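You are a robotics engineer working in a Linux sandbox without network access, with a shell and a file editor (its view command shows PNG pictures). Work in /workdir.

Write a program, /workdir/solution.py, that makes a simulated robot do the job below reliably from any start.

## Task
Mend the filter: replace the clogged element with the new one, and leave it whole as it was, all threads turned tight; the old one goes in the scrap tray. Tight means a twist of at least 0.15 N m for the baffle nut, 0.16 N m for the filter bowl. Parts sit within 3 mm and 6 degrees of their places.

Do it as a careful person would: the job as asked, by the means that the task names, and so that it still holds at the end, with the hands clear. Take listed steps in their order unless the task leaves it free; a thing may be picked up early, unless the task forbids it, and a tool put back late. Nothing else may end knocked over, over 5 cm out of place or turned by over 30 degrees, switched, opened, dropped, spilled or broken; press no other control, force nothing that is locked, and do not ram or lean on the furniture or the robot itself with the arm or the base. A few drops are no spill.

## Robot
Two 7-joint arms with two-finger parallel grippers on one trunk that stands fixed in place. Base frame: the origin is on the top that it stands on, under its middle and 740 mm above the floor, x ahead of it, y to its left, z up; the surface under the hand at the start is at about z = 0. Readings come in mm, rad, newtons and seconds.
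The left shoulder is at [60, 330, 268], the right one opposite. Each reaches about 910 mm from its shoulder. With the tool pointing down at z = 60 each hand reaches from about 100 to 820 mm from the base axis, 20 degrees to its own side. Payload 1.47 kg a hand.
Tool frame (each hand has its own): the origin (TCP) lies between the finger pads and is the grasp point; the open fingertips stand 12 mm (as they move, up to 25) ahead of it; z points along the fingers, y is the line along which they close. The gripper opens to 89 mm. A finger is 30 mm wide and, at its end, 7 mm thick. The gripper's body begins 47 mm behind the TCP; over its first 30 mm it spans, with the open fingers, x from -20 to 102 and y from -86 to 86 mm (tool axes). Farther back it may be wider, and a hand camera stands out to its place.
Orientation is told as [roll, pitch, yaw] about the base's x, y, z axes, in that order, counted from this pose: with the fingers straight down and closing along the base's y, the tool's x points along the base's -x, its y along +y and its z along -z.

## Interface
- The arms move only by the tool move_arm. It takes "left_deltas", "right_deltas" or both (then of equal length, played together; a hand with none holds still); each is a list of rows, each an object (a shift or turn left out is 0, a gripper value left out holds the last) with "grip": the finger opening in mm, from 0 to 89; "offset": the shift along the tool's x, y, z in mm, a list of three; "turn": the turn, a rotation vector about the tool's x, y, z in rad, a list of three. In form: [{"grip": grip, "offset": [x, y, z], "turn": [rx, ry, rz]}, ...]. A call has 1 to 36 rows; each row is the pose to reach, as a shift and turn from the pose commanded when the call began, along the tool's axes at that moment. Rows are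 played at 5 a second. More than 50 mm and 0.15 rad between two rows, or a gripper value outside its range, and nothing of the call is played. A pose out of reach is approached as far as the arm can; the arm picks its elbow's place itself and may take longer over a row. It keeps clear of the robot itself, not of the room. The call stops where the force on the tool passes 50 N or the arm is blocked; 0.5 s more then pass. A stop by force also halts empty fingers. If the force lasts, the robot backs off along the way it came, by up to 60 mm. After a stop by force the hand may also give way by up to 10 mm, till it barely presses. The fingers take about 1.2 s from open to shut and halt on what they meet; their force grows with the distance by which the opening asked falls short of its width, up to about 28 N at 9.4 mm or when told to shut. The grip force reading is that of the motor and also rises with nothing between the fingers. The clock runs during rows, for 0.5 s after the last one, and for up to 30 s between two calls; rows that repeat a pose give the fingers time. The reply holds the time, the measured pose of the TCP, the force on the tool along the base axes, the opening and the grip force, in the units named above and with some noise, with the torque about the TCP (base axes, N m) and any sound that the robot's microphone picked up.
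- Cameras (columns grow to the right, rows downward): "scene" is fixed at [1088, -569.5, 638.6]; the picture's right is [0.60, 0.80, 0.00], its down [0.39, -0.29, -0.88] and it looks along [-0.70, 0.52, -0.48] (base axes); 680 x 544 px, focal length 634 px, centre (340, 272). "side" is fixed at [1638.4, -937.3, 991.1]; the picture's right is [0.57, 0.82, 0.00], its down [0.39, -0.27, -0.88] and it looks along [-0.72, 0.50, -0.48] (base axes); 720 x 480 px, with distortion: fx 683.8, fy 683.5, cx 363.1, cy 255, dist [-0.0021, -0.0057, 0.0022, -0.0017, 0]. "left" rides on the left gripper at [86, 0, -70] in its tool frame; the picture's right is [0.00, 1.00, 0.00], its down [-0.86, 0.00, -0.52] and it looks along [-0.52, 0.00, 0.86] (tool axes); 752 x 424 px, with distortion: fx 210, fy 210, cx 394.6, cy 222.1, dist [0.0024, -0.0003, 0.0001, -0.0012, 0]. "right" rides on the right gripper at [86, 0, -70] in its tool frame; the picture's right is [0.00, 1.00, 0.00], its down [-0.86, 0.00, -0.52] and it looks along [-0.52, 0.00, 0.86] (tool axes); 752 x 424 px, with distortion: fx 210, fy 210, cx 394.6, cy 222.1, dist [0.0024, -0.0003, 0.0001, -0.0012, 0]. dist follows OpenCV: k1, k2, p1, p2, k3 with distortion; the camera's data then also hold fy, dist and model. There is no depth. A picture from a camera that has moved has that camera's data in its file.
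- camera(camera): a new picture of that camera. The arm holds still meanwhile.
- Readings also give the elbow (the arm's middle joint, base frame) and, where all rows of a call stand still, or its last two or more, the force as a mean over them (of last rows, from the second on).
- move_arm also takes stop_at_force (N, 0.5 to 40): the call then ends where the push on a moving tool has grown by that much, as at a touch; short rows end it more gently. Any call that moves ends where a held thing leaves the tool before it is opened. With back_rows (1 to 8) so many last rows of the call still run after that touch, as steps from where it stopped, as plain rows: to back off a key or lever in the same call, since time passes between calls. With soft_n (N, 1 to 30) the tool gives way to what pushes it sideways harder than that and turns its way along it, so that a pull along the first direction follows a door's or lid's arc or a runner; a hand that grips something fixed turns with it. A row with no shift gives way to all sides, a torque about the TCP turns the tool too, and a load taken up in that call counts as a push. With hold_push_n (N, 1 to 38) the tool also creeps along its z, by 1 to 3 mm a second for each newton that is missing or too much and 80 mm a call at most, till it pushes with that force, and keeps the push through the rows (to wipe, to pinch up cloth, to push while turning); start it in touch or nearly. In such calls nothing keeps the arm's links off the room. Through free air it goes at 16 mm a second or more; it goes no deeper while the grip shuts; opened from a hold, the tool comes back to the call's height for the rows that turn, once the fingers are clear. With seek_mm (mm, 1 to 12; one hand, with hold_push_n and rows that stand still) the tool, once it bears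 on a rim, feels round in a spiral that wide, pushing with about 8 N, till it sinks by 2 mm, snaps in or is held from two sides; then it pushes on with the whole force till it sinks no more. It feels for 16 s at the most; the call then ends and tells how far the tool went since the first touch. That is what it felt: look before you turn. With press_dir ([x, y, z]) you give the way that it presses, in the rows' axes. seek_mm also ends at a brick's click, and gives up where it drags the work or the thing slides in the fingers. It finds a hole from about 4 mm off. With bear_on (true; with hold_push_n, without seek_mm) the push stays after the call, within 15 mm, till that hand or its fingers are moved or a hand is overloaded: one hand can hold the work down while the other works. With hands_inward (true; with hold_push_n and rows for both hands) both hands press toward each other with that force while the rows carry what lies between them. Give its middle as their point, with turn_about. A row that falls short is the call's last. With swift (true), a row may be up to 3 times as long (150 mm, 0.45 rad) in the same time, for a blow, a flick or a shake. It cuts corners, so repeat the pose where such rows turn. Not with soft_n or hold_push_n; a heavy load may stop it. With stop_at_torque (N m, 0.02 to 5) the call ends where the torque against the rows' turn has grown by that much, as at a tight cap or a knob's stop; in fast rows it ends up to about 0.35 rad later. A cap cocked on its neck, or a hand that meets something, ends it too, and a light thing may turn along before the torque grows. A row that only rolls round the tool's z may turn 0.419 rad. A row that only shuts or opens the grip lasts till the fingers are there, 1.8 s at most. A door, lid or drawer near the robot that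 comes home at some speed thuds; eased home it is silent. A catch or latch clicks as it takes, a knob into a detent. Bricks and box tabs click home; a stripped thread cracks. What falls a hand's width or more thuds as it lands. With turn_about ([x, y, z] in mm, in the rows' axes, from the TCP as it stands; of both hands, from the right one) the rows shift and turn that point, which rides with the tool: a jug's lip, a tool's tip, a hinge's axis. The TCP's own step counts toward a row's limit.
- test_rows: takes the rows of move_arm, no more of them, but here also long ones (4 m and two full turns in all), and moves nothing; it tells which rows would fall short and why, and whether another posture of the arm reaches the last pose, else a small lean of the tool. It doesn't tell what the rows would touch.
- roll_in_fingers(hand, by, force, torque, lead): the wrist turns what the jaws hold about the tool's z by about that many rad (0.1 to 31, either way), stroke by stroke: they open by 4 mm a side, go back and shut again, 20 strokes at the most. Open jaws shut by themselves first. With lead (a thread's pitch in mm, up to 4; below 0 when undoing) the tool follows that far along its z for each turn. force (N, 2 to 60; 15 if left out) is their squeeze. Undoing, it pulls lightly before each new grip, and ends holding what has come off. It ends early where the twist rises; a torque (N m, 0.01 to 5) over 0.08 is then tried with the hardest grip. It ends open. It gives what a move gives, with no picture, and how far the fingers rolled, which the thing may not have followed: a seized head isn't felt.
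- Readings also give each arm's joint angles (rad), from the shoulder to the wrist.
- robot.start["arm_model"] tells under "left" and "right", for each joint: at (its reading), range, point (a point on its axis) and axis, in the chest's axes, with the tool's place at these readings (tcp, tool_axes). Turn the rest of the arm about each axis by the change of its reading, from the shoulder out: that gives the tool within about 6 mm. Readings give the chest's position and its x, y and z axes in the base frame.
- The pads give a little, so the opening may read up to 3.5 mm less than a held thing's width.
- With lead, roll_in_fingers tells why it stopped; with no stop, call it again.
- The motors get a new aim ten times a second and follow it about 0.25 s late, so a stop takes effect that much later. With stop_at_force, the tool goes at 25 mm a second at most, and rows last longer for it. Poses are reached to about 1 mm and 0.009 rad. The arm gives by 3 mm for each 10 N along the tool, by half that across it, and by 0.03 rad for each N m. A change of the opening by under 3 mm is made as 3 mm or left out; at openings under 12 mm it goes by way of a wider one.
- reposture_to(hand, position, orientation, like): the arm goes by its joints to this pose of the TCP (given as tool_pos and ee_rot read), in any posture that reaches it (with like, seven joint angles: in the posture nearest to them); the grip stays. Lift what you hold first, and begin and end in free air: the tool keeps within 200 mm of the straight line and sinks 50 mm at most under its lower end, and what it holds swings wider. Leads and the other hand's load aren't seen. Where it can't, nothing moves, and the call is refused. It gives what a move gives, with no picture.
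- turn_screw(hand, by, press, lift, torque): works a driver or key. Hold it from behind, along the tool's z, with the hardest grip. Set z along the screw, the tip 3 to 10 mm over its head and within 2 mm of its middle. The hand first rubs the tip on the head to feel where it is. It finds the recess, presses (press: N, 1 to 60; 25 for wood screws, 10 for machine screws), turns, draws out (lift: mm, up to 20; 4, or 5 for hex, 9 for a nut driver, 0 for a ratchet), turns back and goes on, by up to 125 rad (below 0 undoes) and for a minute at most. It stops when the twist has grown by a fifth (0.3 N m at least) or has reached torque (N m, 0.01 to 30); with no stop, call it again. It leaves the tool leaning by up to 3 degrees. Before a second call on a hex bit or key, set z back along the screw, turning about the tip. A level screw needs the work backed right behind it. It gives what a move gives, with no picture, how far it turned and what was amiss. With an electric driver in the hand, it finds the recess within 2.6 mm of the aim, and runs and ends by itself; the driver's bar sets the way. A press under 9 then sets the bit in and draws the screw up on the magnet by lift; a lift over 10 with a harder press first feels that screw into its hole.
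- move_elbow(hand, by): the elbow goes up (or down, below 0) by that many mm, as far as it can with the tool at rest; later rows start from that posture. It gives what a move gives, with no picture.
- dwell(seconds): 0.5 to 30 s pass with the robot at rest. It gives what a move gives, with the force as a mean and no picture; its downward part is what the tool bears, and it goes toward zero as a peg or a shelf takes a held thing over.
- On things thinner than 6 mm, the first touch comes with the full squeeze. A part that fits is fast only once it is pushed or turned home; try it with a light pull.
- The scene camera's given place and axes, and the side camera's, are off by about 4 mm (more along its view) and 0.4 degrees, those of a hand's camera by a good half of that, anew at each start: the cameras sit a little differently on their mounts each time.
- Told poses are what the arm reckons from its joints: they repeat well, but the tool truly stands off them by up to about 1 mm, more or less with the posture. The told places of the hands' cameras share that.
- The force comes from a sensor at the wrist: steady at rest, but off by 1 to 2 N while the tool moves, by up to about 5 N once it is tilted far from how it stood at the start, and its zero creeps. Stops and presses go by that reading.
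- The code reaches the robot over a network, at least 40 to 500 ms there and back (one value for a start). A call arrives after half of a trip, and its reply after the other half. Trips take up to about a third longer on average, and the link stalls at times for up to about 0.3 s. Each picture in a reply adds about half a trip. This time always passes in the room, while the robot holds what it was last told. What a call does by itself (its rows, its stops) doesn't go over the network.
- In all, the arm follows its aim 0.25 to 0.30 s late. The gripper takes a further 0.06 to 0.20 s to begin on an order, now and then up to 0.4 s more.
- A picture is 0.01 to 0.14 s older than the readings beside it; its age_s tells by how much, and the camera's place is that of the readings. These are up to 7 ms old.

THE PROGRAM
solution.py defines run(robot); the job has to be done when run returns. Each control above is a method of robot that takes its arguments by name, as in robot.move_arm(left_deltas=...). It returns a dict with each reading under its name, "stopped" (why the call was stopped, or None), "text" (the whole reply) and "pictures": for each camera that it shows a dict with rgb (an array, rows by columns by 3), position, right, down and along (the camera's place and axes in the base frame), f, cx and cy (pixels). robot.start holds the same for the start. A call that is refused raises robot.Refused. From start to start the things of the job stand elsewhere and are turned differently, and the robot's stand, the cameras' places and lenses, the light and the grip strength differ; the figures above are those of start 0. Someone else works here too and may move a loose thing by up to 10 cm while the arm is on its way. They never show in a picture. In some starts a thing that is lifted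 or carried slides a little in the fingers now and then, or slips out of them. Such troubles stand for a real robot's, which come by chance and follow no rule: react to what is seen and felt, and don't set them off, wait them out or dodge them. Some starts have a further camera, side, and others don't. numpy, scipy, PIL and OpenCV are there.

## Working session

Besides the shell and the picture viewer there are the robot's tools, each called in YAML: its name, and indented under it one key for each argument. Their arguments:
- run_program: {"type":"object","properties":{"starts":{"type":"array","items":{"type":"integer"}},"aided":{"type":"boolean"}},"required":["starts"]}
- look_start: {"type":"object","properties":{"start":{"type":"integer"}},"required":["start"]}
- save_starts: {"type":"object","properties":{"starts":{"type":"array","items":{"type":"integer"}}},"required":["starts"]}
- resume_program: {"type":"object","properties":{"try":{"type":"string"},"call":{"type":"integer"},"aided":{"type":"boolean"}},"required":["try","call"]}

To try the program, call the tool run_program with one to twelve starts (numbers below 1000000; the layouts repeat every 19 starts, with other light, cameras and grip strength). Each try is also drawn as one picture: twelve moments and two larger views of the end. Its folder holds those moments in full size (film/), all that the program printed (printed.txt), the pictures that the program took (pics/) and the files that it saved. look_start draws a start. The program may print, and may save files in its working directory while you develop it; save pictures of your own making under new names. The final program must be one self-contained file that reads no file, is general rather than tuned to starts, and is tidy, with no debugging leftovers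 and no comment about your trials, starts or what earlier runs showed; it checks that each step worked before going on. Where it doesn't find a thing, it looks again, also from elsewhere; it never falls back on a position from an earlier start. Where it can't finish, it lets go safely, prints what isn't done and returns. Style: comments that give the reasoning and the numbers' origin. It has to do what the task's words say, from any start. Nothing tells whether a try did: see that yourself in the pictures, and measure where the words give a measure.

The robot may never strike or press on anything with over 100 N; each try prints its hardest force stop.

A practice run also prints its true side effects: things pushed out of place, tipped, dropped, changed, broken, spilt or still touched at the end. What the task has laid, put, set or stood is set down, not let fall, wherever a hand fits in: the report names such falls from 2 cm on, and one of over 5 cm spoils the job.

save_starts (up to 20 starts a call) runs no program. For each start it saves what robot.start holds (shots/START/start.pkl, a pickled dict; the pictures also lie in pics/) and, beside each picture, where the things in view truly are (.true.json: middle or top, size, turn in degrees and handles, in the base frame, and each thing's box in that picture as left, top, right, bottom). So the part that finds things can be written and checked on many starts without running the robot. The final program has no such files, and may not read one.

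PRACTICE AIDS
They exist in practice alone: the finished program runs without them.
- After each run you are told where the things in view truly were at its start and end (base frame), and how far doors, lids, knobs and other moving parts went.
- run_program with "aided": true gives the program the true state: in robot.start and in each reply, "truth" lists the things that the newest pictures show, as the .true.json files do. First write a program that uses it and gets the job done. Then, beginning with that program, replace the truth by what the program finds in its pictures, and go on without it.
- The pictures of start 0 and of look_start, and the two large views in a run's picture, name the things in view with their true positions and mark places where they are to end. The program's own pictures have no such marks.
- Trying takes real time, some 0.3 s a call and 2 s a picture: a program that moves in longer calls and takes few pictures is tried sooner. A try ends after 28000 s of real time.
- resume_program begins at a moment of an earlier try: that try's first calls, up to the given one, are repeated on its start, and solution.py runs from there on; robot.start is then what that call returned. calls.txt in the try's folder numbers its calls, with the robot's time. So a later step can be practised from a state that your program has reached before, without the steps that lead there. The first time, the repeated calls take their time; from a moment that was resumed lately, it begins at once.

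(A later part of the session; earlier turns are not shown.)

```bash
cd /workdir && cat src/f_job.py
```

```text
# ---------------------------------------------------------------------------------------------------------------------
# The job
# ---------------------------------------------------------------------------------------------------------------------

# Scores of a fit: more than bare bench gives, more than other things give in several views and in one, and too good
# for the thing to be elsewhere.
FAINT, LIKELY, FOUND, SURE = 0.24, 0.32, 0.38, 0.5
# Hands and loads cross the bench this high: over the tallest loose part, wherever someone may have put it.
HOVER = BOWL.height + 18
# Tilts for where the hand can't point straight down: out at arm's length, or close under the shoulder.
TILTS = tuple(np.radians([0, 15, -15, 28, -25, 36, 43, 50]))
# Leans (see Arm) that a part on the bench is gripped with. The two ends of the hand's range are a right angle apart,
# so they can stand a lying part up. Failing that, it is taken from above and laid where they can.
STANDING_LEANS = (*TILTS, *TILT_RANGE)
LYING_LEANS = tuple(tilt + side for tilt in TILTS for side in (-np.pi / 2, np.pi / 2))
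# Twists to screw home and then to make sure with. The task asks for 0.15 and 0.16 N m in the thread, and the wrist
# also feels some friction that the thread doesn't get.
HOME_TORQUE, TIGHT_TORQUE = 0.22, 0.3


class Job:
    def __init__(self, robot):
        self.link = Link(robot)
        self.bench = Bench()
        self.arms = [Arm(self.link, self.bench, side) for side in SHOULDERS]
        self.workers = []       # the arm that does the job, and the other if it has room to help
        self.lookout_rolls = cycle([None, np.pi, 2.0, 4.3])
        self.overviews = []     # views of the whole bench
        self.home_heights = {}  # how high over its seat each threaded part felt before it was undone
        self.to_do = [("take off the", GUARD, self.set_aside), ("unscrew the", BOWL, self.set_aside),
                      ("unscrew the", NUT, self.set_aside), ("scrap the", OLD, self.scrap),
                      ("fit the", NEW, self.mount), ("screw on the", NUT, self.mount),
                      ("screw on the", BOWL, self.mount), ("snap on the", GUARD, self.mount)]

    # ----- Finding things -----

    def look(self, arm):
        return View(self.link.ask("camera", camera=arm.side)["pictures"][arm.side], arm)

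    def find(self, thing, views, centre, reach, enough, lying=False):
        """Searches round a centre, where nothing else stands; notes the place and tells whether it was found."""
        bench = self.bench
        views = [view.without(bench.decoys(thing)) for view in views]
        searches = [(grid(centre, reach, thing.step, yaws=thing.yaws), thing.yaws[-1] / len(thing.yaws))]
        if lying and isinstance(thing, Part) and thing.height > 2 * thing.radius:
            searches.append((grid(centre, reach, 7, thing.radius, np.arange(14) * np.pi / 7, np.pi / 2), 0.45))
        results = []
        for guesses, turn in searches:
            if isinstance(thing, Part):
                guesses[bench.off_tray(guesses) < 0, 2] += TRAY_FLOOR
                middles = placed(UP[None] * thing.height / 2, guesses)[:, 0] * (1, 1, 0)
                guesses = guesses[bench.on_top(middles) & (bench.clearance(middles, (thing,)) > thing.radius - 5)]
            results.append(search(thing, views, guesses, turn))
        pose, score = best_of(results)
        if score > enough:
            bench.places[thing] = pose
        return score > enough

    def find_near(self, thing, view, wanted=True):
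        """Finds a thing where it was last seen, or as far from there as someone may have moved it.

        A part beside the hand's way may just be hidden, so it takes a sure match to believe that it has moved.
        """
        last = self.bench.places[thing]
        turn = 0.05 if thing is TRAY or last[4] else 0
        values, score = fit(thing, [view], last, (3, 3, 0, turn, 0), passes=3)
        enough = max(score, FOUND) if wanted or thing is TRAY else SURE
        if score < SURE and self.find(thing, [view], last, 120, enough, lying=wanted):
            return True
        if score > FAINT:
            self.bench.places[thing] = values[:5]
        return score > FAINT

    def survey(self, things, fallen=False):
        """Looks over the whole bench with both hands, turned another way each time, till the things are found."""
        # From so high a part is ten pixels wide. In the end a faint match will do, since a closer look follows.
        for least in (FOUND, FOUND, FOUND, LIKELY, LIKELY):
            roll = next(self.lookout_rolls)
            for arm in self.arms:
                with suppress(Setback):
                    arm.park(roll)
            views = [self.look(arm) for arm in self.arms]
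            self.overviews += views
            for thing in things:
                enough = SURE if thing is LEAFLET else least
                if thing not in self.bench.places:
                    self.find(thing, views, (550, 0), 650 if fallen else 520, enough, fallen)
            if all(thing in self.bench.places for thing in things):
                return
        missing = [thing.name for thing in things if thing not in self.bench.places and thing is not LEAFLET]
        if missing:
            raise Setback("can't find the " + " or the ".join(missing))

    def locate(self, thing):
        """Looks for a lost thing from three sides of where the hand missed it, then round about, then all over."""
        if thing in (*self.bench.places, *self.bench.stack, *(arm.held for arm in self.arms)):
            return
        arm = min(self.workers, key=lambda arm: arm.pos[2])
        centre, views = arm.pad, []
        for roll in (np.pi, 1.6, 4.7):
            if arm.go_to(centre, 260, roll):
                views.append(self.look(arm))
                if self.find(thing, views[-1:], centre, 200, FOUND, lying=True):
                    return
        if len(views) > 1 and self.find(thing, views, centre, 220, LIKELY, lying=True):
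            return
        # A station has to be ahead of the trunk, and not so near the shoulder that the arm folds up.
        ring = centre + 250 * heading(np.arange(6) * np.pi / 3)
        for station in ring[self.bench.on_top(ring) & (ring[:, 0] > 100) & (arm.distance(ring) > 220)]:
            if arm.go_to(station, 260, np.pi) and self.find(thing, [self.look(arm)], station, 200, FOUND, lying=True):
                return
        self.survey([thing], fallen=True)

    def calibrate(self, arm):
        """Measures the filter's axis and the arm's camera mount together; tells whether they match well.

        The camera is told only to about 2.5 mm and 0.25 degrees. That error turns with the hand and the filter doesn't,
        so views from four sides and two heights tell them apart.
        """
        rough = self.bench.places[FILTER]
        stations = [(3.2, 245), (4.3, 180), (2.1, 195), (1.0, 260)]
        views = [self.look(arm) for roll, z in stations if arm.go_to(rough, z, roll)]
        # The plate's edges are faint, so each of its turns is tried.
        guess, _ = best_of(fit(FILTER, views[:2], (*rough[:3], yaw, 0), (6, 6, 0, 0.16)) for yaw in FILTER.yaws)
        values, score = fit(FILTER, views, guess, (3, 3, 0, 0.05, 0, 2, 2, 3, 0.004, 0.004, 0.004), passes=4)
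        if len(views) < 3 or score < SURE:
            return False
        self.bench.places[FILTER], arm.mount = values[:5], values[5:]
        return True

    def get_bearings(self):
        bench = self.bench
        self.survey([LEAFLET, FILTER, TRAY, NEW])
        arm, other = sorted(self.arms, key=lambda arm: arm.distance(bench.places[FILTER]))
        if not self.calibrate(arm):
            del bench.places[FILTER]
            raise Setback("can't make out the filter from near by")
        self.workers = [arm]
        if LEAFLET in bench.places:
            # The leaflet stands toward the wall. An arm needs 330 between its shoulder and the wall for its elbow.
            bench.back = np.sign(bench.local(FILTER, bench.places[LEAFLET])[1])
            if WALL - bench.back * bench.local(FILTER, other.shoulder)[1] > 330:
                self.workers.append(other)

    def review(self, arm, wanted=None):
        """Checks the loose things round the hand; tells whether any of them has moved."""
        view, moved = self.look(arm), False
        view.hide(arm.pos + 1.15 * arm.load @ arm.axes.T)
        near = [thing for thing, pose in self.bench.places.items()
                if thing not in (FILTER, LEAFLET) and np.linalg.norm(pose[:2] - arm.pos[:2]) < 220]
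        for thing in sorted(near, key=lambda thing: (thing is not TRAY, thing is not wanted)):
            last = self.bench.places[thing]
            if not self.find_near(thing, view, thing is wanted) and thing is wanted:
                # It may be glare that hides it, so the next look is from another side.
                arm.shunned.append(arm.pose)
                del self.bench.places[thing]
                raise Setback(f"the {thing.name} isn't where it was")
            change = self.bench.places[thing] - last
            moved |= bool(np.linalg.norm(change[:3]) > 5 or abs(wrap(change[3])) > 0.05)
        return moved

    def in_hand(self, arm, guess, spread):
        """Where the held part's foot is seen in the tool frame, near a guess and with the fingers pointing down."""
        values, _ = fit(arm.held, [self.look(arm)], (*(arm.pos + arm.axes @ guess), 0, 0), spread, passes=3)
        return arm.axes.T @ (values[:3] - arm.pos)

    # ----- On the bench -----

    def use(self, arm):
        for other in self.arms:
            if other is not arm:
                other.park()

    def approach(self, arm, aims, width, wanted=None):
        """Brings the hand over the best of aims() and looks round, anew if things have moved; gives the pose below."""
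        self.use(arm)
        for _ in range(4):
            plan = arm.plan(aims(), HOVER, width, without=(wanted,) if isinstance(wanted, Part) else ())
            if plan is None:
                return None
            arm.travel(plan[0], width)
            if not self.review(arm, wanted):
                break
        return plan[1]

    def grip_aims(self, arm, part, leans):
        pose = self.bench.places[part]
        point = placed(UP[None] * part.hold, pose)[0]
        if not pose[4]:
            return arm.around([point], leans)
        turns = [(pose[3] + turn, lean + pose[4] * np.cos(turn)) for turn in (0, np.pi) for lean in leans]
        return [(*point[:2], point[2] - part.radius + part.lying_hold(tilt), yaw, tilt) for yaw, tilt in turns]

    def pick(self, arm, part, leans):
        """Grips a part on the bench and leaves the hand there; tells whether the arm could get at it."""
        width = part.width + 24
        pose = self.approach(arm, lambda: self.grip_aims(arm, part, leans), width, part)
        if pose is None:
            return False
        # A second look from just over the part is good to 1 mm, and shows if it was moved at the last moment.
        place = self.bench.places[part]
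        aim = placed(UP[None] * part.hold, place)[0]
        pose[:2] = (aim - PAD_AHEAD * tool_axes(*pose[3:])[:, 2])[:2]
        arm.level(pose, pose[2] + part.height - part.hold + 45, 30)
        seen = self.find_near(part, self.look(arm))
        change = placed(UP[None] * part.hold, self.bench.places[part])[0] - aim
        if not seen or np.linalg.norm(change) > 6:
            arm.shunned.append(pose)
            raise Setback(f"the {part.name} has moved")
        pose[:2] += change[:2]
        arm.level(pose, arm.pos[2] - 15)
        if arm.feel(pose, pose[2], 6) or arm.pos[2] > pose[2] + 3:
            arm.shunned.append(pose)
            raise Setback(f"the fingers didn't get down round the {part.name}")
        if not arm.close_on(part):
            raise Setback(f"the fingers missed the {part.name}")
        arm.held, arm.lean = part, pose[4] - place[4] * np.sign(np.cos(pose[3] - place[3]))
        del self.bench.places[part]
        return True

    def drag(self, arm, part):
        """Lays the shut fingertips on a part and draws it toward open bench; tells whether the arm could get at it.

        They move along their width of 30, so that a rolling part stays under them.
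        """
        place = self.bench.places[part]
        middle = placed(UP[None] * part.height / 2, place)[0]
        yaws = np.arange(16) * np.pi / 8
        gaps = [self.bench.clearance(at(middle, 0) + far * heading(yaws), (part,)) for far in (15, 30, 60)]
        yaw = yaws[np.argmax(np.sum(gaps, axis=0))]
        # The end of the fingers, tilted or not, touches the part at its own middle.
        tips = [(turn, tilt, tool_axes(turn, tilt)[:, 2]) for turn in (yaw, yaw + np.pi) for tilt in TILTS]
        reach = tip_reach(0) - PAD_AHEAD + (part.radius if place[4] else part.height / 2)
        aims = [(*(middle - reach * along), turn, tilt) for turn, tilt, along in tips]
        pose = self.approach(arm, lambda: aims, 0, part)
        if pose is None:
            return False
        arm.level(pose, pose[2] + 15, 30)
        arm.feel(pose, pose[2] - 8, 3)
        arm.follow([arm.pose + (*(26 * heading(yaw)), 0, 0)], 4, hold_push_n=4)
        arm.level(arm.pose, pose[2] + HOVER)
        self.bench.places[part] = place + (*(15 * heading(yaw)), 0, 0)
        self.review(arm, part)
        return True

    def lift(self, arm):
        pose = arm.pose
        arm.level(pose, pose[2] + HOVER)

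    def free_spots(self, arms, tilts):
        """The best places for a part: bare bench, near the filter, well away from the rest, and easy at these tilts."""
        centre = self.bench.places[FILTER]
        spots = grid(centre, 280, 20)
        spots = spots[np.linalg.norm(spots[:, :2] - centre[:2], axis=1) < 290]
        rings = placed(round_body((45, 0))[::3], spots)
        views = [view.without(self.bench.decoys()) for view in self.overviews]
        bare = np.any([view.shows_bench(rings) for view in views], axis=0).all(axis=1)
        gap = np.minimum(self.bench.clearance(spots[:, :3]), self.bench.off_tray(spots))
        # The hand needs 70 round a part. With 150, it still fits after someone has moved one thing toward another.
        cost = np.linalg.norm(spots[:, :2] - centre[:2], axis=1) / 4 + 500 * ~bare
        cost += 3 * np.maximum(70 - gap, 0) + 0.7 * np.maximum(150 - gap, 0)
        for arm, tilt in product(arms, tilts):
            poses = spots + (0, 0, 30, 0, tilt)
            poses[:, 3] = arm.bearing(poses) + np.pi
            cost += arm.strain(poses) + 5 * np.maximum(20 - arm.room(poses, 70), 0)
        return spots[np.argsort(cost)[:6], :3]

    def tray_aims(self, arm, tilts):
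        spots = [(0, 0), (-20, 0), (20, 0), (-35, 0), (35, 0), (0, -18), (0, 18)]
        points = placed(np.array([at(spot, TRAY_FLOOR + OLD.hold) for spot in spots]), self.bench.places[TRAY])
        return arm.around(points, tilts)

    def put_down(self, arm, aims, wanted=None):
        """Sets the held part down at one of aims() and looks whether it stays; tells whether the arm got there."""
        part, width = arm.held, arm.held.width + 12
        pose = self.approach(arm, aims, width, wanted)
        if pose is None:
            return False
        # The fingers open only once the part is felt to rest.
        arm.level(pose, pose[2] + part.give + 10, 30)
        high = arm.touch(pose, pose[2])
        if high is None or high > part.give:
            arm.shunned.append(pose)
            raise Setback(f"the {part.name} didn't come to rest")
        arm.open(width)
        place = np.array([*arm.pad[:2], TRAY_FLOOR if wanted is TRAY else 0, 0, 0])
        if abs(pose[4] - arm.lean) > 1:
            yaw = pose[3] + np.pi * (pose[4] < arm.lean)
            place += (*-part.hold * heading(yaw)[:2], part.radius, yaw, np.pi / 2)
        self.bench.places[part] = place
        arm.level(pose, pose[2] + HOVER, 30)
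        self.review(arm, part)
        return True

    # ----- On the filter -----

    def over_filter(self, arm, part, width, tilt=0.0, unwound=False):
        """Brings the hand over the filter, its load or fingertips 25 clear; gives the pose that holds the part home."""
        self.use(arm)
        point = at(self.bench.places[FILTER], part.seat + part.hold)
        hover = self.bench.stack_top + 25 + (part.hold if arm.held else 13) - point[2]
        plan = arm.plan(arm.around([point], [tilt]), hover, width, without=(FILTER,))
        if plan is None:
            raise Setback("the filter is out of reach")
        arm.travel(plan[0], width)
        if arm.twisted and not unwound:
            arm.unwind()
            return self.over_filter(arm, part, width, tilt, unwound=True)
        return plan[1]

    def height_of(self, arm, part, pose, most):
        """Feels with both fingertips how high over its seat a threaded part is, or None if it isn't there."""
        width, face = part.face
        home = part.seat + face + tip_reach(width)
        arm.level(pose, home + most + 5)
        arm.open(width)
        high = arm.touch(pose, home)
        arm.level(pose, arm.pos[2] + 6)
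        return high

    def roll(self, arm, part, by, force, **limit):
        reply = self.link.move("roll_in_fingers", hand=arm.side, by=by, force=force, lead=np.sign(by) * part.pitch, **limit)
        return abs(reply["fingers rolled"]), reply["stopped"] or ""

    def unscrew(self, arm, part, pose, high):
        """Rolls to 2 rad short of the thread's end, and crosses that end in one long stroke of the wrist.

        A part that is let go when it is already off its thread tips a little, and jams if it is rolled on.
        """
        left, stop = 2 * np.pi * (part.rest - high) / part.pitch - 2, ""
        while left > 0.1:
            # A moderate squeeze undoes a thread that is just tight; the hardest is for when that gets nowhere.
            turn, stop = self.roll(arm, part, -1, 55, torque=0.8) if stop else self.roll(arm, part, -min(left, 31), 30)
            if "come off" in stop:
                return
            left -= max(turn, 1)
        high = max(high, part.rest - part.pitch / np.pi)
        start = np.array([*pose[:2], pose[2] + high, arm.bearing(pose) + np.pi - 2.2, 0])
        # The stroke follows the thread and rises 1.5 more, which pulls with about 5 N.
        end = start + (0, 0, 0.7 * part.pitch + 1.5, 4.4, 0)
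        for _ in range(3):
            arm.open(part.width + 16)
            if arm.follow([start], 10) or not arm.close_on(part) or arm.follow([end], 10):
                break
            if not arm.feel(end, end[2] + 12, 7) and abs(arm.width - part.width) < 3:
                return
        raise Setback(f"the {part.name} doesn't come off its thread")

    def take_off(self, arm, part, tilt=0.0):
        width = part.width + 26
        pose = self.over_filter(arm, part, width, tilt)
        high = self.height_of(arm, part, pose, part.rim) if part.pitch else 0.0
        if high is not None:
            self.home_heights.setdefault(part, high)
            arm.open(width)
            if arm.feel(pose, pose[2] + high, 6) and arm.feel(pose, pose[2] + high, 8):
                raise Setback(f"the fingers didn't get down round the {part.name}")
        if high is None or not arm.close_on(part):
            self.bench.stack.remove(part)
            raise Setback(f"the {part.name} isn't on the filter")
        if part.pitch:
            self.unscrew(arm, part, pose, high - self.home_heights[part])
        self.bench.stack.remove(part)
        arm.held, arm.lean = part, tilt
        # Slowly at first, for the guard's catch; on the way up the wrist turns back to the middle of its range.
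        arm.level(arm.pose, arm.pos[2] + 20, 5)
        stop = arm.level(pose, pose[2] + self.bench.stack_top + 20 - part.seat)
        if stop:
            raise Setback(f"the {part.name} doesn't lift off: {stop}")

    def lower_on(self, arm, part, pose, gripped):
        """Lowers the held part till it rests on its thread, catch or seat.

        If it stops high, it has either slid down in the fingers or stands off centre on the rim or the stud. Only then
        does it feel its way, for one that is on already would be dragged askew.
        """
        rest, limit = pose[2] + part.rest, min(0.45 * (part.rim - part.rest), 3)
        arm.level(pose, min(pose[2] + part.rim + part.give, arm.pos[2]))
        high = arm.touch(pose, rest)
        if high is not None and high > limit:
            # Comparing two looks cancels the camera's errors.
            slid = self.in_hand(arm, gripped + 3 * UP, (0.3, 0.3, 5))[2] - gripped[2]
            if slid > part.height / 4:
                raise Setback(f"the {part.name} has slid too far in the fingers")
            if high - slid > limit:
                arm.play([{}] * 5, hold_push_n=6, seek_mm=4)
                # Feeling its way takes it 80 down at the most, which is less than the guard has to go.
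                if arm.pos[2] - rest - slid > limit:
                    arm.touch(arm.pose, rest + slid)
            high = arm.pos[2] - rest - slid
        if high is None or high > limit + 0.7:
            raise Setback(f"the {part.name} didn't go on")

    def screw_home(self, arm, part, pose):
        """A thread that binds early is crossed, so the twist counts only with the part back at its old height."""
        thread, rolled, stop = 2 * np.pi * part.rest / part.pitch, 0.0, ""
        while not stop and rolled < thread + 15:
            turn, stop = self.roll(arm, part, 31, 30, torque=HOME_TORQUE)
            rolled += max(turn, 1)
        seated = "torque" in stop and rolled > thread / 2
        if seated:
            # The pads may slip just short of this twist, so it needn't be reached; a second go gains a few degrees.
            for _ in range(2):
                self.roll(arm, part, 1, 30, torque=TIGHT_TORQUE)
        high = self.height_of(arm, part, pose, part.rim)
        if not seated or high is None or high - self.home_heights[part] > 1.5:
            raise Setback(f"the {part.name} didn't screw home")

    def snap_home(self, arm, part, pose, snaps):
        """The catch takes 17 to 24 N, more than the grip is sure to hold, so the fingertips press on the rim.

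        At 30 N they would be wedged off it. They are a close fit round the bowl, and open before they rise.
        """
        width, face = part.face
        rim = part.seat + part.rest + face + tip_reach(width)
        arm.level(pose, rim + 8)
        arm.open(width)
        arm.level(pose, rim + 1)
        for push in (18, 21, 24, 27):
            if self.link.snaps == snaps:
                arm.play([{}] * 8, hold_push_n=push)
        arm.play([{}] * 8, hold_push_n=1)
        arm.open(part.width + 12)

    # ----- The steps -----

    def grasp(self, part, tilt=0.0):
        """Gets a part into a hand from wherever it is; gives that arm."""
        self.locate(part)
        for arm in self.arms:
            if arm.held is part:
                return arm
        if part in self.bench.stack:
            self.take_off(self.workers[0], part, tilt)
            return self.workers[0]
        # The clogged element may as well lie in the tray.
        choices = (LYING_LEANS, STANDING_LEANS) if part is OLD else (STANDING_LEANS, LYING_LEANS)
        for _ in range(3):
            for arm, leans in product(self.workers, choices):
                if self.pick(arm, part, leans):
                    self.lift(arm)
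                    return arm
            if not any(self.drag(arm, part) for arm in self.workers):
                break
        del self.bench.places[part]
        raise Setback(f"the {part.name} is out of reach")

    def set_aside(self, part, for_arms=()):
        """Stands a part on the bench, or lays it there if it is held so that it can't be stood."""
        arm = self.grasp(part)
        tilt, height = arm.lean, part.hold
        if not within_tilt(tilt):
            tilt -= np.sign(tilt) * np.pi / 2
            height = part.lying_hold(tilt)
        users, tilts = {arm, self.workers[0], *for_arms}, {0, tilt, *(TILT_RANGE if tilt != arm.lean else ())}
        if not self.put_down(arm, lambda: arm.around(self.free_spots(users, tilts) + UP * height, [tilt])):
            raise Setback(f"there is no way to set the {part.name} down")

    def turn_over(self, part):
        """Lays down a part that stands on its head; it is then stood up like any other."""
        self.set_aside(part)
        arm = self.workers[0]
        if self.pick(arm, part, TILT_RANGE):
            arm.lean -= np.sign(arm.lean) * np.pi
            self.lift(arm)
            self.set_aside(part)

    def scrap(self, part):
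        self.locate(TRAY)
        self.locate(part)
        # One that has fallen in gets one try at being set down properly.
        if part in self.bench.fallen or not self.bench.in_tray(part):
            self.bench.fallen.discard(part)
            # The element is gripped at the tilt that the hand will have in the tray, so that it stands up there.
            plan = self.workers[0].plan(self.tray_aims(self.workers[0], TILTS), HOVER, part.width + 12)
            arm = self.grasp(part, plan[1][4] if plan else 0.0)
            if not any(self.put_down(arm, lambda: self.tray_aims(arm, tilts), TRAY) for tilts in ([arm.lean], TILTS)):
                self.set_aside(part, self.workers)
                arm = self.workers[-1]
                if self.pick(arm, part, TILTS):
                    self.lift(arm)
                    self.put_down(arm, lambda: self.tray_aims(arm, TILTS), TRAY)
        if not self.bench.in_tray(part):
            raise Setback(f"the {part.name} isn't in the tray")

    def pick_straight(self, arm, part):
        """Grips a part upright and from straight above, by way of better places if need be."""
        for _ in range(4):
            self.locate(part)
            if part in self.bench.places and self.pick(arm, part, [0.0]):
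                return
            self.set_aside(part)
        raise Setback(f"the {part.name} can't be gripped from above")

    def mount(self, part):
        arm = self.workers[0]
        self.pick_straight(arm, part)
        gripped = self.in_hand(arm, UP * (PAD_AHEAD + part.hold), (2.5, 2.5))
        self.lift(arm)
        pose = self.over_filter(arm, part, part.width)
        snaps = self.link.snaps
        self.lower_on(arm, part, pose, gripped)
        self.bench.stack.append(part)
        arm.held = None
        if part.pitch:
            self.screw_home(arm, part, pose)
        else:
            arm.open(part.width + 12)
        if part is GUARD:
            self.snap_home(arm, part, pose, snaps)
        arm.level(pose, self.bench.stack_top + 45)
        if part is GUARD and self.link.snaps == snaps:
            # Its two ends look alike, but only one has the catch; after a fall it may be the wrong way up.
            self.turn_over(part)
            raise Setback(f"the {part.name} didn't snap home")

    def back_off(self, unwind):
        """After a setback: frees an empty hand from whatever it has closed on, and raises it clear of everything."""
        for arm in self.arms:
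            if arm.pos[2] < 245:
                if not arm.held:
                    arm.open(arm.width + 14)
                if arm.level(arm.pose, 250):
                    arm.level(arm.pose, 250)
            if unwind and arm.pos[2] < 500:
                arm.unwind()

    def insist(self, step, *arguments):
        """Tries a step up to eight times. A setback that comes twice running may be due to the arm's posture."""
        last, again = None, False
        for attempt in range(8):
            if attempt % 4 == 0:
                for arm in self.arms:
                    arm.shunned.clear()
            try:
                if last:
                    self.back_off(unwind=again)
                return step(*arguments)
            except Setback as setback:
                print(f"Setback: {setback}.")
                last, again = str(setback), str(setback) == last and not again
        raise Setback(last)

    def mend(self):
        self.insist(self.get_bearings)
        while self.to_do:
            _, part, step = self.to_do[0]
            self.insist(step, part)
            del self.to_do[0]

    def withdraw(self):
        """Sets down what is still held and takes the hands away."""
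        for arm in self.arms:
            if arm.held:
                self.set_aside(arm.held)
        for arm in self.arms:
            arm.park()


def run(robot):
    job = Job(robot)
    try:
        job.mend()
        print("The filter is mended.")
    except Setback:
        print("Not done: " + "; ".join(f"{verb} {part.name}" for verb, part, _ in job.to_do) + ".")
        job.insist(lambda: job.back_off(False))
    try:
        job.insist(job.withdraw)
    except Setback:
        print("The hands couldn't be taken away.")
```

```bash
cd /workdir && cat src/c_arm.py
```

```text
# ---------------------------------------------------------------------------------------------------------------------
# The arms
# ---------------------------------------------------------------------------------------------------------------------

# From the arm model: the wrist lies behind and beside the TCP, and upper arm and forearm add up to 649.
WRIST_BACK, WRIST_ASIDE, WRIST_RADIUS, WRIST_REACH = 247.0, 76.0, 50.0, 642.0
# The last joint is in the middle of its range when the tool's yaw is half a turn from the bearing off the shoulder.
# That yaw less the bearing is called the roll here. Near the ends of the range the whole arm winds itself up.
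ROLL_RANGE = np.pi - 0.7
# Tilted any farther, the camera or the wrist would meet the bench before the fingers reach a low part.
TILT_RANGE = np.radians([-30, 60])
# The middle of the pads lies this far ahead of the TCP when they hold one of the parts.
PAD_AHEAD = 12.0


def within_tilt(tilt):
    return (tilt > TILT_RANGE[0] - 0.01) & (tilt < TILT_RANGE[1] + 0.01)


def tip_reach(width):
    """How far the fingertips stand ahead of the TCP at an opening, as measured by touching the bench."""
    return float(np.interp(width, [26, 46, 54, 70, 89], [25.5, 23.7, 22.8, 19.0, 13.0]))


def hand_points(width):
    """Points on the hand's skin in the tool frame: fingers, palm, body, camera and wrist."""
    half, tip = width / 2, tip_reach(width)
    points = [(x, side * (half + out), z) for x in (-15, 0, 15) for side in (-1, 1)
              for out, z in ((0, tip), (7, tip), (12, tip - 22), (24, tip - 45), (42, -47))]
    points += product((-20, 0, 20), range(-45, 46, 15), [-47])
    points += product((-40, 40), range(-60, 61, 20), (-80, -120))
    points += product([-58], (-20, 0, 20), [-90])
    points += product(range(34, 103, 17), (-16, 0, 16), (-50, -90))
    return np.vstack([points, round_body(*[(WRIST_RADIUS, z) for z in (-170, -230, -290)])[::3]])


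class Link:
    """Passes calls to the robot and keeps its newest readings."""

    def __init__(self, robot):
        self.robot = robot
        self.reading = robot.start
        self.snaps = 0      # how often the microphone has heard a push fit go home

    def ask(self, control, **arguments):
        try:
            return getattr(self.robot, control)(**arguments)
        except self.robot.Refused as refusal:
            raise Setback(f"{control} was refused: {refusal}") from None

    def move(self, control, **arguments):
        self.reading = self.ask(control, **arguments)
        self.snaps += any(line.startswith("heard") and "snap" in line for line in self.reading["text"].splitlines())
        return self.reading


class Arm:
    """Plans and makes the moves of one arm."""

    def __init__(self, link, bench, side):
        self.link, self.bench, self.side = link, bench, side
        self.shoulder = SHOULDERS[side]
        self.home = self.bearing(self.pos)
        self.mount = np.zeros(6)    # how its camera sits off the told place: a shift and a turn in the camera's axes
        self.held = None
        self.lean = 0.0             # the tool's tilt at which the held part is upright
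        self.shunned = []           # poses that have led to a setback, at any height

    def read(self, name):
        return np.array(self.link.reading[f"{self.side}_{name}"], float)

    @property
    def pos(self):
        return self.read("tool_pos")

    @property
    def axes(self):
        return Rotation.from_euler("xyz", self.read("ee_rot")).as_matrix() @ tool_axes(0)

    @property
    def pad(self):
        return self.pos + PAD_AHEAD * self.axes[:, 2]

    @property
    def width(self):
        return float(self.read("width"))

    @property
    def load(self):
        """Points on the held part, in the tool frame."""
        if not self.held:
            return np.zeros((0, 3))
        return (self.held.patches[0][0] - UP * self.held.hold) @ tool_axes(0, self.lean) + UP * PAD_AHEAD

    @property
    def twisted(self):
        """Whether the upper arm has rolled over. The first joint is then at its end, and the tool strays as it turns."""
        return abs(self.read("joint angles")[2]) > 1.4

    @property
    def pose(self):
        """The last joint tells which whole turn the yaw is in, so that no move winds that joint past its end."""
        axes = self.axes
        yaw = np.arctan2(-axes[0, 1], axes[1, 1])
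        rough = self.bearing(self.pos) + np.pi + self.read("joint angles")[6] * np.sign(self.shoulder[1])
        return np.array([*self.pos, rough + wrap(yaw - rough), np.arctan2(axes[2, 0], -axes[2, 2])])

    def bearing(self, points):
        return np.arctan2(points[..., 1] - self.shoulder[1], points[..., 0] - self.shoulder[0])

    def distance(self, points):
        return np.linalg.norm(points[..., :2] - self.shoulder[:2], axis=-1)

    def wrist(self, poses):
        along = tool_axes(poses[..., 3], poses[..., 4])[..., 2]
        out = heading(self.bearing(poses))
        aside = unit(out - along * np.sum(out * along, axis=-1, keepdims=True))
        return poses[..., :3] - WRIST_BACK * along - WRIST_ASIDE * aside

    def stretch(self, poses):
        return np.linalg.norm(self.wrist(poses) - self.shoulder, axis=-1)

    def strain(self, poses):
        """How far the arm is from comfort: folded up it meets itself, and stretched out it has no play."""
        stretch = self.stretch(poses)
        return np.maximum(230 - stretch, 0) + np.maximum(stretch - 590, 0)

    def room(self, poses, width, without=()):
        """The least gap between the things on the bench and the hand, its load and the forearm, at each pose."""
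        points = np.vstack([hand_points(width), self.load[::3]])
        hand = points @ np.swapaxes(tool_axes(poses[..., 3], poses[..., 4]), -1, -2) + poses[..., None, :3]
        wrist = self.wrist(poses)[..., None, :]
        forearm = wrist + unit(self.shoulder - wrist) * np.array([[0], [60], [120]])
        return np.minimum(self.bench.clearance(hand, without).min(axis=-1),
                          self.bench.clearance(forearm, (*without, "robot")).min(axis=-1) - WRIST_RADIUS)

    def route(self, goal, width):
        """Poses on an arc round the shoulder to the goal, raised over whatever is in the way; or None."""
        ends = np.array([self.pose, goal])
        share = np.linspace(0, 1, 25)
        poses = ends[0] + share[:, None] * (ends[1] - ends[0])
        radius, bearing = (np.interp(share, [0, 1], of(ends)) for of in (self.distance, self.bearing))
        poses[:, :2] = (self.shoulder + radius[:, None] * heading(bearing))[:, :2]
        # A gap of 25 is wanted all along, but near an end no more than grows from what that end has.
        gone = np.linalg.norm(poses[:, None, :2] - ends[:, :2], axis=-1)
        wanted = np.minimum(25, np.min(self.room(ends, width) - 1 + gone / 3, axis=1))
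        for _ in range(40):
            tight = self.room(poses, width) < wanted
            if not tight.any():
                break
            poses[tight, 2] += 10
        else:
            return None
        # One rise and one fall, begun a pose early and ended a pose late, since the arm cuts corners.
        z = np.minimum(np.maximum.accumulate(poses[:, 2]), np.maximum.accumulate(poses[::-1, 2])[::-1])
        poses[1:-1, 2] = np.max([z[:-2], z[1:-1], z[2:]], axis=0)
        return poses[1:] if self.stretch(poses[1:]).max() < WRIST_REACH else None

    def around(self, points, tilts=(0.0,)):
        """Aims with the pads at one of these points, at any roll and any of these tilts."""
        return [(*point, self.bearing(point) + np.pi + turn, tilt)
                for point in points for turn in np.arange(-7, 8) * np.pi / 10 for tilt in tilts]

    def plan(self, aims, hover, width, without=()):
        """Picks the easiest of the aims (poses of the pads' middle) that the hand can sink to from so far above.

        Gives the way to the pose above it and the TCP's pose at the aim, or None.
        """
        poses = np.array(aims, float).reshape(-1, 5)
        axes = tool_axes(poses[:, 3], poses[:, 4])
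        roll = (poses[:, 3] - self.bearing(poses)) % (2 * np.pi)
        poses[:, 3] = self.bearing(poses) + roll
        poses[:, :3] -= PAD_AHEAD * axes[..., 2]
        columns = poses[:, None] + np.outer([0, 15, 30, hover / 2, hover], [0, 0, 1, 0, 0])
        room = self.room(columns, width, without).min(axis=1)
        usable = (room > 3) & (abs(roll - np.pi) < ROLL_RANGE) & (self.stretch(columns).max(axis=1) < WRIST_REACH)
        usable &= within_tilt(poses[:, 4]) & (poses[:, 2] + (axes[:, 2] @ hand_points(width).T).min(axis=1) > 2)
        for pose in self.shunned:
            usable &= np.linalg.norm((poses - pose) / (30, 30, np.inf, 0.7, 0.2), axis=1) > 1
        cost = 12 * abs(roll - np.pi) + 40 * abs(poses[:, 4]) + self.strain(poses) / 2 - 2 * np.minimum(room, 25)
        for index in [i for i in np.argsort(cost) if usable[i]][:40]:
            way = self.route(columns[index, -1], width)
            if way is not None and self.can_follow([*way, poses[index]]):
                return way, poses[index]
        return None

    def spaced(self, way, step, turn, ease=False):
        """Poses along a way that are at most a step and a turn apart; eased, they start and end slowly."""
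        way = np.vstack([self.pose, way])
        change = np.diff(way, axis=0)
        rows = np.maximum(np.linalg.norm(change[:, :3], axis=1) / step, np.hypot(*change[:, 3:].T) / turn)
        rows = np.r_[0, np.cumsum(rows + 1e-6)]
        share = np.linspace(0, 1, int(rows[-1] * (np.pi / 2 if ease else 1)) + 2)[1:]
        if ease:
            share = (1 - np.cos(np.pi * share)) / 2
        return [np.array([np.interp(part * rows[-1], rows, column) for column in way.T]) for part in share]

    def rows_to(self, poses):
        """Rows for these poses. A turn goes on growing past half a turn, or the arm would take the other way round."""
        pos, axes, rows, last = self.pos, self.axes, [], np.zeros(3)
        for pose in poses:
            turn = Rotation.from_matrix(axes.T @ tool_axes(*pose[3:])).as_rotvec()
            last = turn if np.linalg.norm(turn - last) < np.pi else turn - 2 * np.pi * unit(turn)
            rows.append({"offset": (axes.T @ (pose[:3] - pos)).tolist(), "turn": last.tolist()})
        return rows

    def can_follow(self, way):
        poses = self.spaced(way, 50, 0.4)
        poses = poses[::-1][::len(poses) // 36 + 1][::-1]
        return "would fall short" not in self.link.ask("test_rows", **{self.side + "_deltas": self.rows_to(poses)})["text"]

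    def play(self, rows, **options):
        """Plays rows and tells why they ended early, if they did. Fingers that close further have lost their load."""
        reply = self.link.move("move_arm", **{self.side + "_deltas": rows}, **options)
        if self.held and self.width < self.held.width - 5:
            part, self.held = self.held, None
            self.bench.fallen.add(part)
            if np.linalg.norm(self.pad[:2] - self.bench.places[FILTER][:2]) < 12:
                self.bench.stack.append(part)
            raise Setback(f"the {part.name} slipped out of the fingers")
        return reply["stopped"] or ("out of reach" if "out of reach" in reply["text"] else "")

    def follow(self, way, step, grip=None, **options):
        """Moves along a way in calls of up to 36 rows and under half a turn; tells why it ended early, if it did."""
        poses = self.spaced(way, step, 0.13, ease="stop_at_force" not in options)
        poses.append(poses[-1])
        while poses:
            count, start = 1, self.pose
            while count < min(36, len(poses)) and np.abs(poses[count][3:] - start[3:]).sum() < 3:
                count += 1
            rows = self.rows_to(poses[:count])
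            if grip is not None:
                rows[0]["grip"] = float(grip)
            stop = self.play(rows, **options)
            if stop:
                return stop
            poses = poses[count:]
        return ""

    def travel(self, way, width):
        stop = self.follow(way, 30) if self.held else self.follow(way, 40, width)
        if stop:
            self.shunned.append(way[-1])
            raise Setback(f"the {self.side} arm was held up on its way: {stop}")

    def go_to(self, xy, z, roll):
        """Takes the hand, pointing down, to this height or as much higher as it needs; tells whether it could."""
        goals = np.array([(*xy[:2], z + up, self.bearing(xy) + roll, 0) for up in range(0, 200, 20)])
        goals = goals[self.room(goals, 89) > 12]
        way = self.route(goals[0], 89) if len(goals) else None
        if way is None or not self.can_follow(way):
            return False
        self.travel(way, 89)
        return True

    def park(self, roll=None):
        """Raises the hand on the bearing that it started on: swung outward, the elbow could meet a wall."""
        place = at(self.shoulder + 350 * heading(self.home), 540)
        if roll is None and np.linalg.norm(self.pos - place) < 10:
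            return
        roll = roll or np.clip(self.pose[3] - self.bearing(self.pos), 0.6, 2 * np.pi - 0.6)
        if not self.go_to(place, place[2], roll):
            self.unwind()
            if not self.go_to(place, place[2], roll):
                raise Setback(f"the {self.side} arm can't get out of the way")

    def unwind(self):
        """Brings the joints back to the plain posture, with the elbow straight up, if the robot finds a way there.

        With the hand 470 from the shoulder the upper arm stands upright, and can roll over with the hand nearly still.
        """
        place = at(self.shoulder + 470 * heading(self.home), 380)
        for z in (self.pos[2], place[2]):
            self.go_to(place, z, np.pi)
        like = [float(-self.home * np.sign(self.shoulder[1])), 0, 0, 1.4, 0, 1.5, 0]
        with suppress(Setback):
            self.link.move("reposture_to", hand=self.side, position=place.tolist(), like=like,
                           orientation=[0.0, 0.0, float(wrap(self.home + np.pi))])

    def level(self, pose, z, step=20):
        """Moves to a height on the upright line through a pose."""
        return self.follow([np.array([*pose[:2], z, *pose[3:]])], step)

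    def feel(self, pose, z, force):
        """Sinks slowly on that line toward a height; tells why it ended early, if it did."""
        way = [np.array([*pose[:2], height, *pose[3:]]) for height in (max(z, self.pos[2] - 3), z)]
        return self.follow(way, 4, stop_at_force=force)

    def touch(self, pose, z):
        """Sinks until it meets something, which should be at height z; tells how much higher it was, or None.

        3 N is just over the sensor's noise while the tool moves, so an early stop counts only once it repeats.
        """
        last = np.inf
        for _ in range(5):
            if "force" not in self.feel(pose, z - 10, 3):
                return None
            if self.pos[2] < z + 1.2 or self.pos[2] > last - 0.7:
                break
            last = self.pos[2]
        return self.pos[2] - z

    def open(self, width):
        self.held = None
        self.play([{"grip": float(min(width, 89))}] * 2)

    def close_on(self, part):
        self.play([{"grip": 0}] * 2)
        return abs(self.width - part.width) < 3
```

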